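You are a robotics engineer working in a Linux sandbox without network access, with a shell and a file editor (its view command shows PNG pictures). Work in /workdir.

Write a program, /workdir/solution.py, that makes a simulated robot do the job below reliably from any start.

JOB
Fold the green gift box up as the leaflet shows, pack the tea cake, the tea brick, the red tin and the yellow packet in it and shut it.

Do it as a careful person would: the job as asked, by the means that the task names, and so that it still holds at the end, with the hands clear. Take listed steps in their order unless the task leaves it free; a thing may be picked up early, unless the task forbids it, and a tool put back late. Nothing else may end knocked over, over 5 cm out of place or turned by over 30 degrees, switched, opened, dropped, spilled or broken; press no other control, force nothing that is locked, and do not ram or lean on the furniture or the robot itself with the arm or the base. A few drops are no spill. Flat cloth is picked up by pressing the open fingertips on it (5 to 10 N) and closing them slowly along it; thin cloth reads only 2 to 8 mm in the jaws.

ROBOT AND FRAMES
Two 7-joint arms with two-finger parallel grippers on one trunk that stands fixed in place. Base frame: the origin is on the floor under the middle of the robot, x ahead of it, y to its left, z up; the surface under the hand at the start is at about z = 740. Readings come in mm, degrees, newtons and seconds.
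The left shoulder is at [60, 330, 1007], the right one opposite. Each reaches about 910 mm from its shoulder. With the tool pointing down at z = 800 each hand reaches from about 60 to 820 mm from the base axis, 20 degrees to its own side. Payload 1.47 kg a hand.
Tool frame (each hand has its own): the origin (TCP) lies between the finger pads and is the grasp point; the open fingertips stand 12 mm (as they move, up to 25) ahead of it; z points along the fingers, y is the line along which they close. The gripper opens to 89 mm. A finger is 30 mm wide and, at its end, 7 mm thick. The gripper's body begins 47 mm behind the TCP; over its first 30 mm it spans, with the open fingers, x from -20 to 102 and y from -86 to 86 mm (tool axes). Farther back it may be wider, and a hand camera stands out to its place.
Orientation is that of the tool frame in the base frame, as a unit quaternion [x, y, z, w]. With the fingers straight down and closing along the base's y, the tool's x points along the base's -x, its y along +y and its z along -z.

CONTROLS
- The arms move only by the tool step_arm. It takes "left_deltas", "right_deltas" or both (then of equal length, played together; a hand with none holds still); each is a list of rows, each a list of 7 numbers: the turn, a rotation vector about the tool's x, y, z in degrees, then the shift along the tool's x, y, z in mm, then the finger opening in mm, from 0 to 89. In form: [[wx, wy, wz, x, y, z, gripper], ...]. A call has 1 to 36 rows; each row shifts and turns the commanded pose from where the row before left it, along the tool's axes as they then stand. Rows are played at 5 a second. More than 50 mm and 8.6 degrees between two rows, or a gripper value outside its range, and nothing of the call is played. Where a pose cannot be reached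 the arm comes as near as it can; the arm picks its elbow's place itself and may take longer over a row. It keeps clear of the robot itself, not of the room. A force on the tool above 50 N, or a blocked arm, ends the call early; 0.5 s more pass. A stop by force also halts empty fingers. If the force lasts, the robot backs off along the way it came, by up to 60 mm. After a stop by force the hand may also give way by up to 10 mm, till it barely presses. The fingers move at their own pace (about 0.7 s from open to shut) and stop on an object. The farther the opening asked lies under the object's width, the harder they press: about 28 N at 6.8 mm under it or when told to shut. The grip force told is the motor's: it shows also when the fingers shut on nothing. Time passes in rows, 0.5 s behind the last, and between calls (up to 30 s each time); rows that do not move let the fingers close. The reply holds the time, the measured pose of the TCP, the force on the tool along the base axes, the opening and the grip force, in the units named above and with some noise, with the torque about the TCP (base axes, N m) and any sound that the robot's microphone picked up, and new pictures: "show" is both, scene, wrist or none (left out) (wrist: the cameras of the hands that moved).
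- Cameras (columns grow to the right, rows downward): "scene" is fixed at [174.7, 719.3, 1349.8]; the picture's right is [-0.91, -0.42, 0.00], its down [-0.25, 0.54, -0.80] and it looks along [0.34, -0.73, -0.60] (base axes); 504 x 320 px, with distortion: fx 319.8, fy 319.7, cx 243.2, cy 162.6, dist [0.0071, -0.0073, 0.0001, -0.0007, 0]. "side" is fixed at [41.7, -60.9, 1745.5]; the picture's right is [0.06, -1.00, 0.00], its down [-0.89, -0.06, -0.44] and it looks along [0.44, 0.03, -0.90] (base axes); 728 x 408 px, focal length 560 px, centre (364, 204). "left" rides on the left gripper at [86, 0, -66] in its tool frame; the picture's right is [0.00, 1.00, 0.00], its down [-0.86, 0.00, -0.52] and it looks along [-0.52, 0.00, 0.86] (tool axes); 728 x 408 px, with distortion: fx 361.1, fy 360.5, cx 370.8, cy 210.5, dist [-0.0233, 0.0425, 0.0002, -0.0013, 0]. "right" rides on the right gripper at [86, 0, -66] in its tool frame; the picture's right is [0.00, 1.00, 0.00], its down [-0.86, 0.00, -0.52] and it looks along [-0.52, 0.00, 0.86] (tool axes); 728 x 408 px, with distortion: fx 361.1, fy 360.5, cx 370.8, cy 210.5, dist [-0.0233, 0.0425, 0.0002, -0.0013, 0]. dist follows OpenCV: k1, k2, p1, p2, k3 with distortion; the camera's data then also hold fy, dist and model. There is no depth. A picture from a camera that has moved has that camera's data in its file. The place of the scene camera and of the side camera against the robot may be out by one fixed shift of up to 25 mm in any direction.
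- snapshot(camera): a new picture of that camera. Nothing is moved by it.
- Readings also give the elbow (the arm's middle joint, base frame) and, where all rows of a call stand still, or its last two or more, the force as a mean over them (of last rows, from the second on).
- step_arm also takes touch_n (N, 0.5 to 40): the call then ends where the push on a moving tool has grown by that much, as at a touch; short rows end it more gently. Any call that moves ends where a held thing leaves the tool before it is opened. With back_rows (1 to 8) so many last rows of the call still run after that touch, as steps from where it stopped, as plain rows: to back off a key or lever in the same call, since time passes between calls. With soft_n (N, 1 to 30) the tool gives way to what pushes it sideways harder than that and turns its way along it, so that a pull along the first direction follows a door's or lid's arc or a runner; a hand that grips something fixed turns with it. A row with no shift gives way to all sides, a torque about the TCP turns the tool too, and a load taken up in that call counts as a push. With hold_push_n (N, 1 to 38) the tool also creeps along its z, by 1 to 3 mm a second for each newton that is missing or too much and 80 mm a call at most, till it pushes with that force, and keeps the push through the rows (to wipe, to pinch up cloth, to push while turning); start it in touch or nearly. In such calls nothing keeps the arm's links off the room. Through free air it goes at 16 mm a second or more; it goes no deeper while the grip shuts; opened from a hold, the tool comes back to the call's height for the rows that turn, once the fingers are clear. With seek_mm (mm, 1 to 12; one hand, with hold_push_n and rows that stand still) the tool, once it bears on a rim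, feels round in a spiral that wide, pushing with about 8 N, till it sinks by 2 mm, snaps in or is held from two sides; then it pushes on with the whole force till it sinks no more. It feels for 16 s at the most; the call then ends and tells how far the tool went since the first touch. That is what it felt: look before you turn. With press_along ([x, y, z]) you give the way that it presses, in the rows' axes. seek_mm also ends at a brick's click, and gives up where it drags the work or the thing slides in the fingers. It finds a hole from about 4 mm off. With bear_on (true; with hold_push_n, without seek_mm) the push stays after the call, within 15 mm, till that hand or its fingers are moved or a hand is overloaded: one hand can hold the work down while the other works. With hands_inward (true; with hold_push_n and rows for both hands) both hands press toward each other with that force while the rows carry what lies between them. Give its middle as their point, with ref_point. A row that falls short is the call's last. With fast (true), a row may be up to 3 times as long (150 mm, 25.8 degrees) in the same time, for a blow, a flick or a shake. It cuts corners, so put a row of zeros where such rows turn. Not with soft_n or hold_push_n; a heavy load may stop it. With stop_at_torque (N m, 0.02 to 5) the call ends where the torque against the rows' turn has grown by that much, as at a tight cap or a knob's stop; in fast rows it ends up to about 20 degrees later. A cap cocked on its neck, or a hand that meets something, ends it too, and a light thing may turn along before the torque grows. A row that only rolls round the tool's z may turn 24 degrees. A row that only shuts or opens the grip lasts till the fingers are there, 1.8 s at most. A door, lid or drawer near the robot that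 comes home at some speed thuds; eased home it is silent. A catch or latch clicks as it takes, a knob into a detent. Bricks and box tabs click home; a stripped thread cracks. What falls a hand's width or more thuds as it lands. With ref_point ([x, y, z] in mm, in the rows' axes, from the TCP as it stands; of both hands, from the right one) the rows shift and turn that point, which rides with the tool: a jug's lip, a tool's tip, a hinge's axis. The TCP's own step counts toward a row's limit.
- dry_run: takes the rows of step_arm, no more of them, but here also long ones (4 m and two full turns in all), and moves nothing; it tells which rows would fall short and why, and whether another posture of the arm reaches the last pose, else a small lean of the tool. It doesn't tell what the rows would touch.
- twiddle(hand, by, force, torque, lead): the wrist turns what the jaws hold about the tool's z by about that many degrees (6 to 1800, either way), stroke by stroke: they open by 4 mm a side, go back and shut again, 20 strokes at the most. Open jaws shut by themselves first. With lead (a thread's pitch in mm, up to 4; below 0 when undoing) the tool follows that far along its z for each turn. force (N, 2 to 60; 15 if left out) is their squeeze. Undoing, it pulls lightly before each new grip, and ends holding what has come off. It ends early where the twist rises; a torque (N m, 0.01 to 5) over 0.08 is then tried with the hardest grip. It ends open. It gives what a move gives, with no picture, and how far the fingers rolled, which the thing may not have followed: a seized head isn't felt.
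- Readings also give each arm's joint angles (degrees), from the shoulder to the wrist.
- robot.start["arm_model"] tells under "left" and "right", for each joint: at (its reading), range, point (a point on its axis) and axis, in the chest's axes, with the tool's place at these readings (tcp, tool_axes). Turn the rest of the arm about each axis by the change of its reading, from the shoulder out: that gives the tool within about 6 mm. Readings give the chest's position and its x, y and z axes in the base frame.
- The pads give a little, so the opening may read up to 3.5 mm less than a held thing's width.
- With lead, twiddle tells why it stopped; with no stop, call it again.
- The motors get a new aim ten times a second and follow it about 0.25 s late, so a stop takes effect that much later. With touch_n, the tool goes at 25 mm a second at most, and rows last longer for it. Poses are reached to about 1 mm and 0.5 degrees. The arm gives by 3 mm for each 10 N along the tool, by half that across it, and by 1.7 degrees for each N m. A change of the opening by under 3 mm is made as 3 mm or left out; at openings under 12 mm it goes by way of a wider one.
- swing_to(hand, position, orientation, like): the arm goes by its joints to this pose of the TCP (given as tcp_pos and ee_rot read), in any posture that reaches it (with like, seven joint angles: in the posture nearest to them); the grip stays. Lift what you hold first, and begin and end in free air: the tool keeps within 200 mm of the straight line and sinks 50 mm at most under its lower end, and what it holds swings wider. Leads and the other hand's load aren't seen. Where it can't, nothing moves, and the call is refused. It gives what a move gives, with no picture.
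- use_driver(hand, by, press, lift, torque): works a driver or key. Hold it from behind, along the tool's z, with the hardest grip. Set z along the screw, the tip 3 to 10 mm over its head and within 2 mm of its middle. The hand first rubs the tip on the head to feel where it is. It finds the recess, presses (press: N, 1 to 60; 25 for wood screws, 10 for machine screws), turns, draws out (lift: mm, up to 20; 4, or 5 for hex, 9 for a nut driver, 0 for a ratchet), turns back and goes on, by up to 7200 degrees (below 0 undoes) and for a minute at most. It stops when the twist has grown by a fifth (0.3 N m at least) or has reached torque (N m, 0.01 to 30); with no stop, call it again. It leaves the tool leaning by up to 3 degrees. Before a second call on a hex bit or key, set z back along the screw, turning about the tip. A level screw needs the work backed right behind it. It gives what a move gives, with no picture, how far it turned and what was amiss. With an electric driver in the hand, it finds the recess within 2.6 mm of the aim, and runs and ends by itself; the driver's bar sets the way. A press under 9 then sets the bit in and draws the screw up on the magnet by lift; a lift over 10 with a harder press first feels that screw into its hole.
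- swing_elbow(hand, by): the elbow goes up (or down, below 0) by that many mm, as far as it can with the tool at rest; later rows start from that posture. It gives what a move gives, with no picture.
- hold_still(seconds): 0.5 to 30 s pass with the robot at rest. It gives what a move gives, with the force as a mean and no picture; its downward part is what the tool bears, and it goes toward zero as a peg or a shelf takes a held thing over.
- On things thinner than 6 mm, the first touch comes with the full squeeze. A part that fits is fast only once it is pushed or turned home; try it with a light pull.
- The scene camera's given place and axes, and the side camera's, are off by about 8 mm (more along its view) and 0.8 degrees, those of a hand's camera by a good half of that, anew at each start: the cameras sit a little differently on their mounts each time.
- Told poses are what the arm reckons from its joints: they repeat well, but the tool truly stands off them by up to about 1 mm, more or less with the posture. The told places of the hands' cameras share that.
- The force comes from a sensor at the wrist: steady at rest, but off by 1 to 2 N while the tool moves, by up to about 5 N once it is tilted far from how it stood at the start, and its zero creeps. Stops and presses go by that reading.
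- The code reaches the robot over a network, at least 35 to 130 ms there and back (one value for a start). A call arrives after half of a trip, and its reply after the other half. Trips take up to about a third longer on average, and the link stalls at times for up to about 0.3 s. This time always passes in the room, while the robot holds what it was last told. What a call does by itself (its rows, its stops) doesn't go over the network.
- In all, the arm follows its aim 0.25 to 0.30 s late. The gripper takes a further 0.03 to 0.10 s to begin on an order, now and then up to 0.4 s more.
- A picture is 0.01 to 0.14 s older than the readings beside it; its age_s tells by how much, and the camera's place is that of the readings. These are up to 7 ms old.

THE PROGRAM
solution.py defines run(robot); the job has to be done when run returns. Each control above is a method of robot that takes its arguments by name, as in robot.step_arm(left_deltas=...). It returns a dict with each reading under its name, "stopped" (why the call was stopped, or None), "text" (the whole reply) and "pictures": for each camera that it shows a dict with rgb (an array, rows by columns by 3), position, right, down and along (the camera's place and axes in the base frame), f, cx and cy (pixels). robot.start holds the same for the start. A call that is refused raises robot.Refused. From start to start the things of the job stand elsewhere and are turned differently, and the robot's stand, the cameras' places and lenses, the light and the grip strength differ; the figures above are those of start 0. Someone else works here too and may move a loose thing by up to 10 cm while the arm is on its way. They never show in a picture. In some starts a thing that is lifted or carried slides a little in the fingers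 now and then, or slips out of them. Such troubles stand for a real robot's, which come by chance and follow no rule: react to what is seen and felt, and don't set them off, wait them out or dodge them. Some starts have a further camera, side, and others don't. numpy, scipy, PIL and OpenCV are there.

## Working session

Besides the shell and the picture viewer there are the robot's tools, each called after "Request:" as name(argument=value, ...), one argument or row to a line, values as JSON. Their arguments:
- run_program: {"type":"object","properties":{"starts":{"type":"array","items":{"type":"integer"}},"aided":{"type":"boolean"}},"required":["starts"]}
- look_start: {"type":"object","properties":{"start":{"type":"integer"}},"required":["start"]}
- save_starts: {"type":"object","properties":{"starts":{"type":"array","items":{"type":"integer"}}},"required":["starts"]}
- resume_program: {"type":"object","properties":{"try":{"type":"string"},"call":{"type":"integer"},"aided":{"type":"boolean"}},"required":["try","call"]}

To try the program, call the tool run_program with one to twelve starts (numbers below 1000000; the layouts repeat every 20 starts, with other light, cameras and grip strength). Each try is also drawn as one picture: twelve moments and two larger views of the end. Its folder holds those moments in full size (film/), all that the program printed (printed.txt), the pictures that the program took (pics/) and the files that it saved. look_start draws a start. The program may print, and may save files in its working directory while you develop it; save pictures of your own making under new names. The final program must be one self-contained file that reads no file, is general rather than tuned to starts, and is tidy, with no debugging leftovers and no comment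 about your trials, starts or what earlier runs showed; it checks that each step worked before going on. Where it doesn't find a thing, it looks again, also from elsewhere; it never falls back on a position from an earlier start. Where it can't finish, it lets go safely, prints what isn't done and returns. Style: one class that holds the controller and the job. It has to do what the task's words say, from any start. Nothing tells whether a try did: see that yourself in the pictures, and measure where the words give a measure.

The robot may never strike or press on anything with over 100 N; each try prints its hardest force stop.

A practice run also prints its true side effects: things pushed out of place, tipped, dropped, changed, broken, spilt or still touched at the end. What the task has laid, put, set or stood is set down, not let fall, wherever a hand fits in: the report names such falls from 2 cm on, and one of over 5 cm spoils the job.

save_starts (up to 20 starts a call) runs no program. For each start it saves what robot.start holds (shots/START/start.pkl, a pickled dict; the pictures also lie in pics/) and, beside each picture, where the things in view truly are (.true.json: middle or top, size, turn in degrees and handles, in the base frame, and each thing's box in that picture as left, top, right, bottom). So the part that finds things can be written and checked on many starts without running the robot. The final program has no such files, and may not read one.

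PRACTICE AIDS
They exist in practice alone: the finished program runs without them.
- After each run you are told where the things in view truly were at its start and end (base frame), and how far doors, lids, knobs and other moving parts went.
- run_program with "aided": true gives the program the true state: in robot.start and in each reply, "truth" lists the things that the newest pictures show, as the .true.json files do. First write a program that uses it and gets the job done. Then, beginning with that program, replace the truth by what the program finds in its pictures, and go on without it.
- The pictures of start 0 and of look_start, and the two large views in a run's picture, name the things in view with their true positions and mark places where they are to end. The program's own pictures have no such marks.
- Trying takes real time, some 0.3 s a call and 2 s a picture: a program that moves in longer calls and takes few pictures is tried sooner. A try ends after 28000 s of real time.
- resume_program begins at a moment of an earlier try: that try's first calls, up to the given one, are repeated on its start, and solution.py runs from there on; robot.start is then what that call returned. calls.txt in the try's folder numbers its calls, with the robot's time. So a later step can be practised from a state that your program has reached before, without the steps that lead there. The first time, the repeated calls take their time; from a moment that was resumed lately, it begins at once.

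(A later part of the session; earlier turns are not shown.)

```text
7/0 lid=4/-1 tuck=82/84 rs=90/90 ls=90/89 rfe=90/90 lfe=90/90 rbe=104/102 lbe=98/98 rw=85/86 lw=82/84
== shut the lid t=1251 cpu=196
pair 28 ('left', 22, 24, 63, 0, 0, 0)
  hover mis 0.003 vs truth -0.2 0.4 -0.3 vs last -1.0 -1.5 -0.5
  press l [  1.9 -85.3  46.4] F[ 1.4  0.  16.3] g36.8 box 534 65 741 171 0
  hover mis 0.013 vs truth 4.2 2.4 -0.2 vs last 3.4 0.4 -0.4
  spread r [-57.6  34.9  36.5] F[ 0.  -0.2 -0.4] g0.0 rs=89 ls=89 box 535 65 741 171 0
  look mis 0.005 vs truth 1.3 1.8 0.3 vs last 1.6 -0.1 0.1 front=90/89 top=87/87 inner=93/92 back=17/21 lid=3/-1 tuck=82/84 rs=90/89 ls=90/89 rfe=90/90 lfe=90/90 rbe=104/102 lbe=98/98 rw=85/86 lw=82/84
pair 28 ('left', 22, 22, 68, 0, 0, 0)
  hover mis 0.004 vs truth -0.4 0.2 0.1 vs last -1.8 -1.6 -0.2
  press l [  1.9 -84.7  46.3] F[ 1.2 -0.6 20.5] g37.5 box 535 65 741 171 0
  hover mis 0.052 vs truth -3.4 8.5 1.6 vs last -4.8 6.7 1.2
  shift 6.1
  push r [ -0.2 -10.1  96.9] F[-0.3  1.3  0.7] g36.0 back=91 lid=63 tuck=84 box 535 65 741 171 0
  tuck r [ -0.1 -19.7  73.1] F[0.  1.1 1.2] g36.0 l [  1.6 -85.5  48.6] F[ 3.  -2.9 21.9] g37.5 lid=79 tuck=98 box 535 65 741 171 0
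  press r [ -0.1 -21.5  57.6] F[-0.1  0.1  1.1] g35.5 lid=89 tuck=91 box 535 65 741 171 0
  free r [ -0.5 -22.   97.3] F[ 0.1  0.2 -0.5] g36.0 lid=84 tuck=92 rw=87 lw=87 ls=89 box 535 65 741 171 0
  look mis 0.007 vs truth 2.7 0.4 0.1 vs last 1.4 -1.4 -0.3 front=90/89 top=87/88 inner=93/92 back=87/87 lid=86/84 tuck=85/92 rs=90/89 ls=90/89 rfe=90/90 lfe=90/90 rbe=101/94 lbe=98/94 rw=90/87 lw=88/87
== shut the lid t=1373 cpu=207
pair 28 ('left', 22, 22, 68, 0, 0, 0)
  hover mis 0.011 vs truth -0.7 0.4 -0.3 vs last -3.4 -0.1 -0.3
  press l [  1.  -85.2  46.7] F[ 1.5  0.  20. ] g36.8 box 535 65 741 171 0
  hover mis 0.048 vs truth 0.6 1.7 0.4 vs last -2.2 1.3 0.3
  push r [-0.  -9.3 92.6] F[-0.1  0.2 -0.1] g35.5 back=86 lid=82 tuck=91 box 535 65 741 171 0
  tuck r [  0.  -19.   69.7] F[-0.8 -0.1  1.7] g35.5 l [  0.7 -85.3  48.7] F[ 2.7 -0.5 21.3] g37.2 lid=85 tuck=92 box 535 65 741 171 0
  press r [ -0.5 -21.4  54.3] F[-0.2 -0.6  2.5] g35.5 lid=93 tuck=87 box 535 65 741 171 0
  free r [ -0.3 -21.3  92.9] F[-0.2 -0.1 -0.2] g35.5 lid=93 tuck=86 rw=88 lw=88 ls=90 box 535 64 741 171 0
  look mis 0.008 vs truth 1.1 1.1 0.1 vs last -1.7 -0.4 0.0 front=90/89 top=87/88 inner=93/91 back=89/89 lid=108/93 tuck=88/86 rs=90/89 ls=90/90 rfe=90/90 lfe=90/90 rbe=100/90 lbe=98/90 rw=89/88 lw=88/88
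The box is folded, packed and shut.
end t=1459 cpu=214 12:04:22

start 63: the program ran to its end; ended at 1076 s after 477 calls; force stops 0; side effects: none; picture: runs/071_start63/film.png
truly, at the start (base frame, mm): green gift box middle [448.0, 26.0, 741.0], turned 178.0 degrees; tea cake middle [452.0, 403.0, 750.0], turned -1.0 degrees; green gift box inside top [448.0, 24.0, 743.0], turned 178.0 degrees; tea brick middle [576.0, -296.0, 749.0], turned -21.0 degrees; red tin middle [374.0, 318.0, 750.0], turned 95.0 degrees; yellow packet middle [369.0, -419.0, 750.0], turned -163.0 degrees; green gift box wall top middle [454.0, 158.0, 741.0], turned to -0.0 degrees (shut 90.0, open 0.0); green gift box front wall middle [452.0, 131.0, 741.0], turned to -0.0 degrees (shut 90.0, open 0.0); green gift box inner wall middle [455.0, 184.0, 741.0], turned to 0.0 degrees (shut 90.0, open 0.0); green gift box lid middle [439.0, -179.0, 741.0], turned to 0.0 degrees (shut 90.0, open 0.0); green gift box right front ear middle [343.0, 138.0, 741.0], turned to -0.0 degrees (shut 90.0, open 0.0); green gift box lid flap middle [435.0, -275.0, 741.0], turned to 0.0 degrees (shut 90.0, open 0.0); green gift box right lid wing middle [339.0, -178.0, 741.0], turned to 0.0 degrees (shut 90.0, open 0.0); green gift box left front ear middle [562.0, 128.0, 741.0], turned to -0.0 degrees (shut 90.0, open 0.0); green gift box left lid wing middle [539.0, -187.0, 741.0], turned to 0.0 degrees (shut 90.0, open 0.0); green gift box back wall middle [443.0, -79.0, 741.0], turned to -0.0 degrees (shut 90.0, open 0.0)
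truly, at the end (base frame, mm): green gift box middle [452.0, 24.0, 741.0], turned 178.0 degrees; green gift box wall top middle [455.0, 102.0, 789.0], turned to 87.6 degrees (shut 90.0, open 0.0); green gift box front wall middle [456.0, 105.0, 765.0], turned to 89.4 degrees (shut 90.0, open 0.0); green gift box inner wall middle [455.0, 98.0, 766.0], turned to 91.5 degrees (shut 90.0, open 0.0); green gift box lid flap middle [455.0, 95.0, 768.0], turned to 90.4 degrees (shut 90.0, open 0.0); green gift box back wall middle [449.0, -58.0, 765.0], turned to 90.4 degrees (shut 90.0, open 0.0); green gift box right back ear middle [388.0, -51.0, 765.0], turned to 91.8 degrees (shut 90.0, open 0.0); green gift box lid middle [452.0, 19.0, 788.0], turned to 89.9 degrees (shut 90.0, open 0.0); green gift box right lid wing middle [369.0, 26.0, 770.0], turned to 87.6 degrees (shut 90.0, open 0.0); green gift box right side middle [365.0, 27.0, 765.0], turned to 89.2 degrees (shut 90.0, open 0.0)
truly, parts that move: green gift box wall top turns from 90 (shut) to 0 (open) degrees: -0 at the start, -0 to 97.4 on the way, 87.6 at the end; green gift box front wall turns from 90 (shut) to 0 (open) degrees: -0 at the start, -0.2 to 90.6 on the way, 89.4 at the end; green gift box inner wall turns from 90 (shut) to 0 (open) degrees: 0 at the start, 0 to 108.3 on the way, 91.5 at the end; green gift box lid turns from 90 (shut) to 0 (open) degrees: 0 at the start, -1 to 89.9 on the way, 89.9 at the end; green gift box right front ear turns from 90 (shut) to 0 (open) degrees: -0 at the start, -61.3 to 153.5 on the way, 89.6 at the end; green gift box lid flap turns from 90 (shut) to 0 (open) degrees: 0 at the start, 0 to 145.4 on the way, 90.4 at the end; green gift box right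 lid wing turns from 90 (shut) to 0 (open) degrees: 0 at the start, 0 to 144.2 on the way, 87.6 at the end; green gift box left front ear turns from 90 (shut) to 0 (open) degrees: -0 at the start, -63.2 to 153.5 on the way, 89.6 at the end
6 box 449 24 741 177 0
  down r [38.  38.5  4.9] F[-0.4 -0.1  0.4] g49.6 box 449 24 741 177 0
  look mis 0.006 vs truth 1.3 1.3 0.0 vs last 0.4 0.2 -0.0 front=90/89 top=87/83 inner=93/96 tuck=83/86 rs=90/90 ls=90/91 rfe=90/90 lfe=90/90 rbe=91/92 lbe=92/93 rw=85/85 lw=84/83
== lift the lid t=888 cpu=140
pair 27 ('left', 22, 22, 107, 0, 0, 1)
  hover mis 0.002 vs truth 1.0 0.3 0.1 vs last -0.3 -1.0 0.1
  press l [  1.7 -85.   47. ] F[ 0.5  1.1 20.7] g37.4 box 449 24 742 177 0
  hover mis 0.007 vs truth -1.9 0.4 -0.2 vs last -3.2 -0.9 -0.2
  shift 4.2
  pinch r [-83.  212.8  19.6] F[ 1.5 -1.9  0. ] g3.0 l [  1.6 -85.1  46.8] F[ 0.2  1.1 20.1] g36.6 lid=-0 tuck=86 box 450 24 742 177 0
  lift r [-83.8 134.2 125.5] F[ 1.9  3.8 -1.8] g3.3 l [  1.4 -86.8  46.8] F[ 0.2 -1.4 19.2] g36.6 lid=5 tuck=86 box 451 24 744 177 2
  look mis 0.006 vs truth 0.3 0.2 1.0 vs last 1.0 -1.1 0.9 front=90/89 top=87/83 inner=93/96 back=17/-0 lid=2/-1 tuck=84/86 rs=90/90 ls=90/91 rfe=90/90 lfe=90/90 rbe=93/92 lbe=93/93 rw=84/85 lw=83/83
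== shut the lid t=940 cpu=148
pair 28 ('left', 22, 24, 63, 0, 0, 0)
  hover mis 0.001 vs truth 0.0 0.4 0.6 vs last -0.3 0.3 -0.3
  press l [  1.6 -85.9  47.3] F[ 1.   0.9 20.3] g37.4 box 451 24 741 177 0
  hover mis 0.010 vs truth 2.7 2.3 0.3 vs last 2.4 2.1 -0.7
  spread r [-57.2  35.   35.5] F[-0.1  0.3  0. ] g0.0 rs=89 ls=89 box 451 24 741 178 0
  look mis 0.005 vs truth 2.3 0.2 -0.1 vs last 2.0 0.0 -0.1 front=90/89 top=87/83 inner=93/96 back=16/20 lid=3/-1 tuck=84/86 rs=90/89 ls=90/89 rfe=90/90 lfe=90/90 rbe=92/92 lbe=92/93 rw=85/85 lw=84/83
pair 28 ('left', 22, 22, 68, 0, 0, 0)
  hover mis 0.003 vs truth 1.3 0.2 -0.1 vs last -1.0 -0.0 0.0
  press l [  2.1 -86.1  46.3] F[ 1.9  1.  21.1] g37.4 box 452 24 741 178 0
  hover mis 0.030 vs truth -2.8 2.2 0.3 vs last -4.0 2.1 0.4
  push r [-2.  -9.1 95.9] F[0.1 1.4 0.8] g35.5 back=91 lid=63 tuck=86 box 452 24 741 178 0
  tuck r [ -2.  -20.   72.3] F[1.2 1.3 1.9] g35.5 l [  2.3 -86.7  48.2] F[ 1.5 -2.7 22.1] g38.1 lid=80 tuck=98 box 452 24 741 178 0
  press r [ -2.6 -22.2  56.8] F[-0.   0.3  1.7] g35.5 lid=90 tuck=91 box 452 24 741 178 0
  free r [ -2.6 -22.1  96.1] F[-0.   0.4  0. ] g35.5 lid=90 tuck=90 rw=88 lw=88 ls=89 box 452 24 741 178 0
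  look mis 0.007 vs truth 2.4 -0.1 -0.2 vs last 1.2 -0.3 -0.1 front=90/89 top=87/88 inner=93/92 back=90/90 lid=105/90 tuck=88/90 rs=90/89 ls=90/89 rfe=90/90 lfe=90/90 rbe=88/92 lbe=94/93 rw=87/88 lw=88/88
The box is folded, packed and shut.
end t=1076 cpu=168 11:57:56

start 64: the program ran to its end; ended at 1857 s after 772 calls; force stops 0; side effects: none; picture: runs/071_start64/film.png
truly, at the start (base frame, mm): green gift box middle [625.0, -6.0, 741.0], turned -158.0 degrees; tea cake middle [578.0, 425.0, 750.0], turned 32.0 degrees; green gift box inside top [626.0, -7.0, 743.0], turned -158.0 degrees; tea brick middle [617.0, -397.0, 749.0], turned 91.0 degrees; red tin middle [583.0, 236.0, 750.0], turned -89.0 degrees; yellow packet middle [506.0, -266.0, 750.0], turned 138.0 degrees; green gift box inner wall middle [567.0, 142.0, 741.0], turned to 0.0 degrees (shut 90.0, open 0.0); green gift box wall top middle [577.0, 117.0, 741.0], turned to -0.0 degrees (shut 90.0, open 0.0); green gift box front wall middle [587.0, 92.0, 741.0], turned to -0.0 degrees (shut 90.0, open 0.0); green gift box right front ear middle [484.0, 54.0, 741.0], turned to -0.0 degrees (shut 90.0, open 0.0); green gift box left front ear middle [688.0, 135.0, 741.0], turned to -0.0 degrees (shut 90.0, open 0.0); green gift box right side middle [523.0, -46.0, 741.0], turned to 0.0 degrees (shut 90.0, open 0.0); green gift box right back ear middle [562.0, -143.0, 741.0], turned to 0.0 degrees (shut 90.0, open 0.0); green gift box right lid wing middle [609.0, -236.0, 741.0], turned to 0.0 degrees (shut 90.0, open 0.0); green gift box left side middle [728.0, 35.0, 741.0], turned to 0.0 degrees (shut 90.0, open 0.0); green gift box back wall middle [664.0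, -104.0, 741.0], turned to -0.0 degrees (shut 90.0, open 0.0)
truly, at the end (base frame, mm): green gift box middle [521.0, 5.0, 741.0], turned -157.0 degrees; tea cake middle [538.0, 49.0, 753.0], turned 55.0 degrees; green gift box inside top [521.0, 3.0, 743.0], turned -157.0 degrees; tea brick middle [470.0, 18.0, 752.0], turned -66.0 degrees; red tin middle [567.0, -14.0, 753.0], turned -66.0 degrees; yellow packet middle [502.0, -46.0, 753.0], turned 23.0 degrees; green gift box right lid wing middle [498.0, -156.0, 852.0], turned to 82.4 degrees (shut 90.0, open 0.0); green gift box lid flap middle [590.0, -155.0, 918.0], turned to 84.8 degrees (shut 90.0, open 0.0); green gift box lid middle [581.0, -136.0, 840.0], turned to 19.5 degrees (shut 90.0, open 0.0); green gift box wall top middle [489.0, 77.0, 789.0], turned to 83.5 degrees (shut 90.0, open 0.0); green gift box right back ear middle [495.0, -88.0, 765.0], turned to 96.6 degrees (shut 90.0, open 0.0); green gift box front wall middle [488.0, 80.0, 765.0], turned to 89.4 degrees (shut 90.0, open 0.0); green gift box inner wall middle [491.0, 73.0, 766.0], turned to 95.5 degrees (shut 90.0, open 0.0); green gift box left lid wing middle [655.0, -89.0, 851.0], turned to 76.0 degrees (shut 90.0, open 0.0); green gift box back wall middle [560.0, -86.0, 757.0], turned to 41.9 degrees (shut 90.0, open 0.0); green gift box right side middle [441.0, -30.0, 765.0], turned to 88.9 degrees (shut 90.0, open 0.0)
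truly, parts that move: green gift box inner wall turns from 90 (shut) to 0 (open) degrees: 0 at the start, 0 to 109.2 on the way, 95.5 at the end; green gift box wall top turns from 90 (shut) to 0 (open) degrees: -0 at the start, -0 to 97.1 on the way, 83.5 at the end; green gift box front wall turns from 90 (shut) to 0 (open) degrees: -0 at the start, -0.1 to 90.6 on the way, 89.4 at the end; green gift box right front ear turns from 90 (shut) to 0 (open) degrees: -0 at the start, -66.3 to 155.1 on the way, 89.6 at the end; green gift box left front ear turns from 90 (shut) to 0 (open) degrees: -0 at the start, -63.1 to 152.3 on the way, 89.6 at the end; green gift box right side turns from 90 (shut) to 0 (open) degrees: 0 at the start, 0 to 156.9 on the way, 88.9 at the end; green gift box right back ear turns from 90 (shut) to 0 (open) degrees: 0 at the start, -66.2 to 165.6 on the way, 96.6 at the end; green gift box right lid wing turns from 90 (shut) to 0 (open) degrees: 0 at the start, 0 to 139.6 on the way, 82.4 at the end
90 lfe=83/90 rbe=103/97 lbe=92/87 rw=81/82 lw=81/77
== shut the lid t=1631 cpu=299
pair 18 ('left', 14, 15, 63, 0, 0, 0)
  hover mis 0.006 vs truth 0.2 -3.0 0.2 vs last -1.0 0.1 -0.1
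  press l [  0.9 -84.9  48.8] F[ 0.9  0.2 18. ] g36.7 box 519 1 741 -158 0
  hover mis 0.004 vs truth 1.8 -1.1 1.6 vs last 0.6 2.0 1.3
  spread r [-57.8  35.5  35.3] F[-0.3  0.2  0.1] g0.0 ls=89 box 520 1 741 -157 0
  look mis 0.008 vs truth 1.5 -3.1 0.0 vs last 1.3 0.0 0.7 front=83/89 top=108/83 inner=84/96 back=47/42 lid=14/19 tuck=86/85 rs=87/89 ls=91/89 rfe=82/90 lfe=83/90 rbe=103/97 lbe=91/87 rw=78/82 lw=83/77
pair 17 ('left', 14, 20, 23, 0, 0, 0)
  hover mis 0.006 vs truth 0.6 -2.6 -0.1 vs last -0.9 0.5 -0.1
  press l [  0.8 -85.8  48.8] F[ 1.5  0.2 17.8] g36.7 box 520 1 741 -157 0
  hover mis 0.012 vs truth 4.2 -2.7 0.0 vs last 2.7 0.4 0.0
  caught r [ -0.9  14.4 123.3] F[0.6 1.7 3.3] g36.0 back=91 lid=42 tuck=85 rw=82 lw=76 rs=89 box 520 3 741 -157 0
Trouble while trying to shut the lid: the lid's wings catch on the sides.
  look mis 0.006 vs truth 1.3 -3.1 -0.0 vs last -0.2 2.0 -0.1 front=83/89 top=108/84 inner=84/96 back=47/91 lid=15/19 tuck=86/85 rs=87/89 ls=91/89 rfe=82/90 lfe=83/90 rbe=102/97 lbe=91/87 rw=81/82 lw=81/76
== shut the lid t=1736 cpu=317
pair 18 ('left', 14, 15, 63, 0, 0, 0)
  hover mis 0.006 vs truth 0.3 -2.9 -0.1 vs last -1.1 0.1 -0.0
  press l [  0.4 -86.1  48.2] F[ 1.9 -2.  18.5] g36.7 box 520 3 741 -157 0
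  hover mis 0.003 vs truth 2.0 -1.3 1.2 vs last 0.6 1.8 1.2
  spread r [-57.9  35.1  36.6] F[ 0.   0.  -0.1] g0.0 ls=89 box 521 3 741 -157 0
  look mis 0.006 vs truth 1.4 -3.5 0.5 vs last 1.1 -0.5 0.5 front=83/89 top=108/84 inner=84/96 back=46/42 lid=16/19 tuck=86/85 rs=87/89 ls=91/89 rfe=82/90 lfe=83/90 rbe=104/97 lbe=91/87 rw=80/82 lw=83/76
pair 17 ('left', 14, 20, 23, 0, 0, 0)
  hover mis 0.006 vs truth 0.4 -3.2 0.1 vs last -1.1 0.3 -0.4
  press l [  0.5 -85.1  49. ] F[ 0.9 -0.4 18.2] g36.7 box 521 3 741 -157 0
  hover mis 0.010 vs truth 4.0 -2.6 0.4 vs last 2.6 0.9 -0.1
  caught r [  0.4  13.1 124.2] F[0.9 1.6 2.5] g36.0 back=91 lid=42 tuck=85 rw=82 lw=76 ls=89 box 521 5 741 -157 0
Trouble while trying to shut the lid: the lid's wings catch on the sides.
  look mis 0.006 vs truth 1.1 -3.5 0.2 vs last -0.3 2.0 -0.3 front=83/89 top=108/84 inner=84/96 back=46/91 lid=16/20 tuck=85/85 rs=87/89 ls=91/89 rfe=82/90 lfe=83/90 rbe=102/97 lbe=91/87 rw=81/82 lw=79/76
Giving up: could not shut the lid. Not done: shut the lid.
end t=1857 cpu=336 12:09:55
```

```bash
cd /workdir; ls; ls src w bak runs | head -150; wc -l src/*.py
```

```text
__pycache__
bak
mk.sh
pics
runs
shots
solution.py
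src
start0
w
bak:
full_0820.py
full_0920.py
full_1045.py
full_1130.py
src_041
src_042
src_043
src_0724
src_1000

runs:
002_start0
003_start0
004_start0
005_start0
006_start0
007_start0
008_start0
009_start0
010_start0
011_start0
012_start0
013_start0
014_start0
015_start0
016_start0
017_start0
018_start0
019_start0
020_start0
021_start0
022_start0
023_start0
024_start0
025_start0
026_start0
026_start13
026_start3
027_start0
028_start0
029_start0
030_start0
031_start0
032_start0
033_start0
034_start0
035_start0
036_start0
037_start0
038_start0
039_start0
040_start0
041_start0
042_start20
042_start22
042_start24
042_start26
042_start31
042_start34
042_start37
042_start38
043_start44
044_start40
045_start40
046_start40
047_start40
048_start40
049_start40
050_start40
051_start40
052_start40
053_start40
054_start40
055_start40
056_start40
057_start41
057_start46
058_start46
059_start46
060_start46
061_start46
062_start42
062_start43
062_start45
062_start48
063_start43
064_start43
065_start43
066_start43
067_start47
067_start49
067_start50
067_start51
067_start62
067_start68
068_start51
068_start62
068_start68
069_start42
069_start62
070_start42
070_start62
071_start52
071_start53
071_start54
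071_start55
071_start56
071_start57
071_start58
071_start59
071_start60
071_start61
071_start63
071_start64

src:
00_head.py
05_dev.py
10_const.py
12_model.py
20_arm.py
24_vision.py
25_see.py
28_hold.py
30_fold.py
40_pack.py
50_shut.py
60_job.py
90_dev.py

w:
a.png
avg.pkl
b.png
c.png
cal.pkl
cal2.pkl
data.py
e1.py
e10.py
e11.py
e12.py
e13.py
e14.py
e15.py
e16.py
e17.py
e18.py
e19.py
   64 src/00_head.py
   22 src/05_dev.py
   20 src/10_const.py
  122 src/12_model.py
  361 src/20_arm.py
  164 src/24_vision.py
  166 src/25_see.py
  119 src/28_hold.py
  257 src/30_fold.py
  102 src/40_pack.py
  102 src/50_shut.py
   73 src/60_job.py
   24 src/90_dev.py
 1596 total
```

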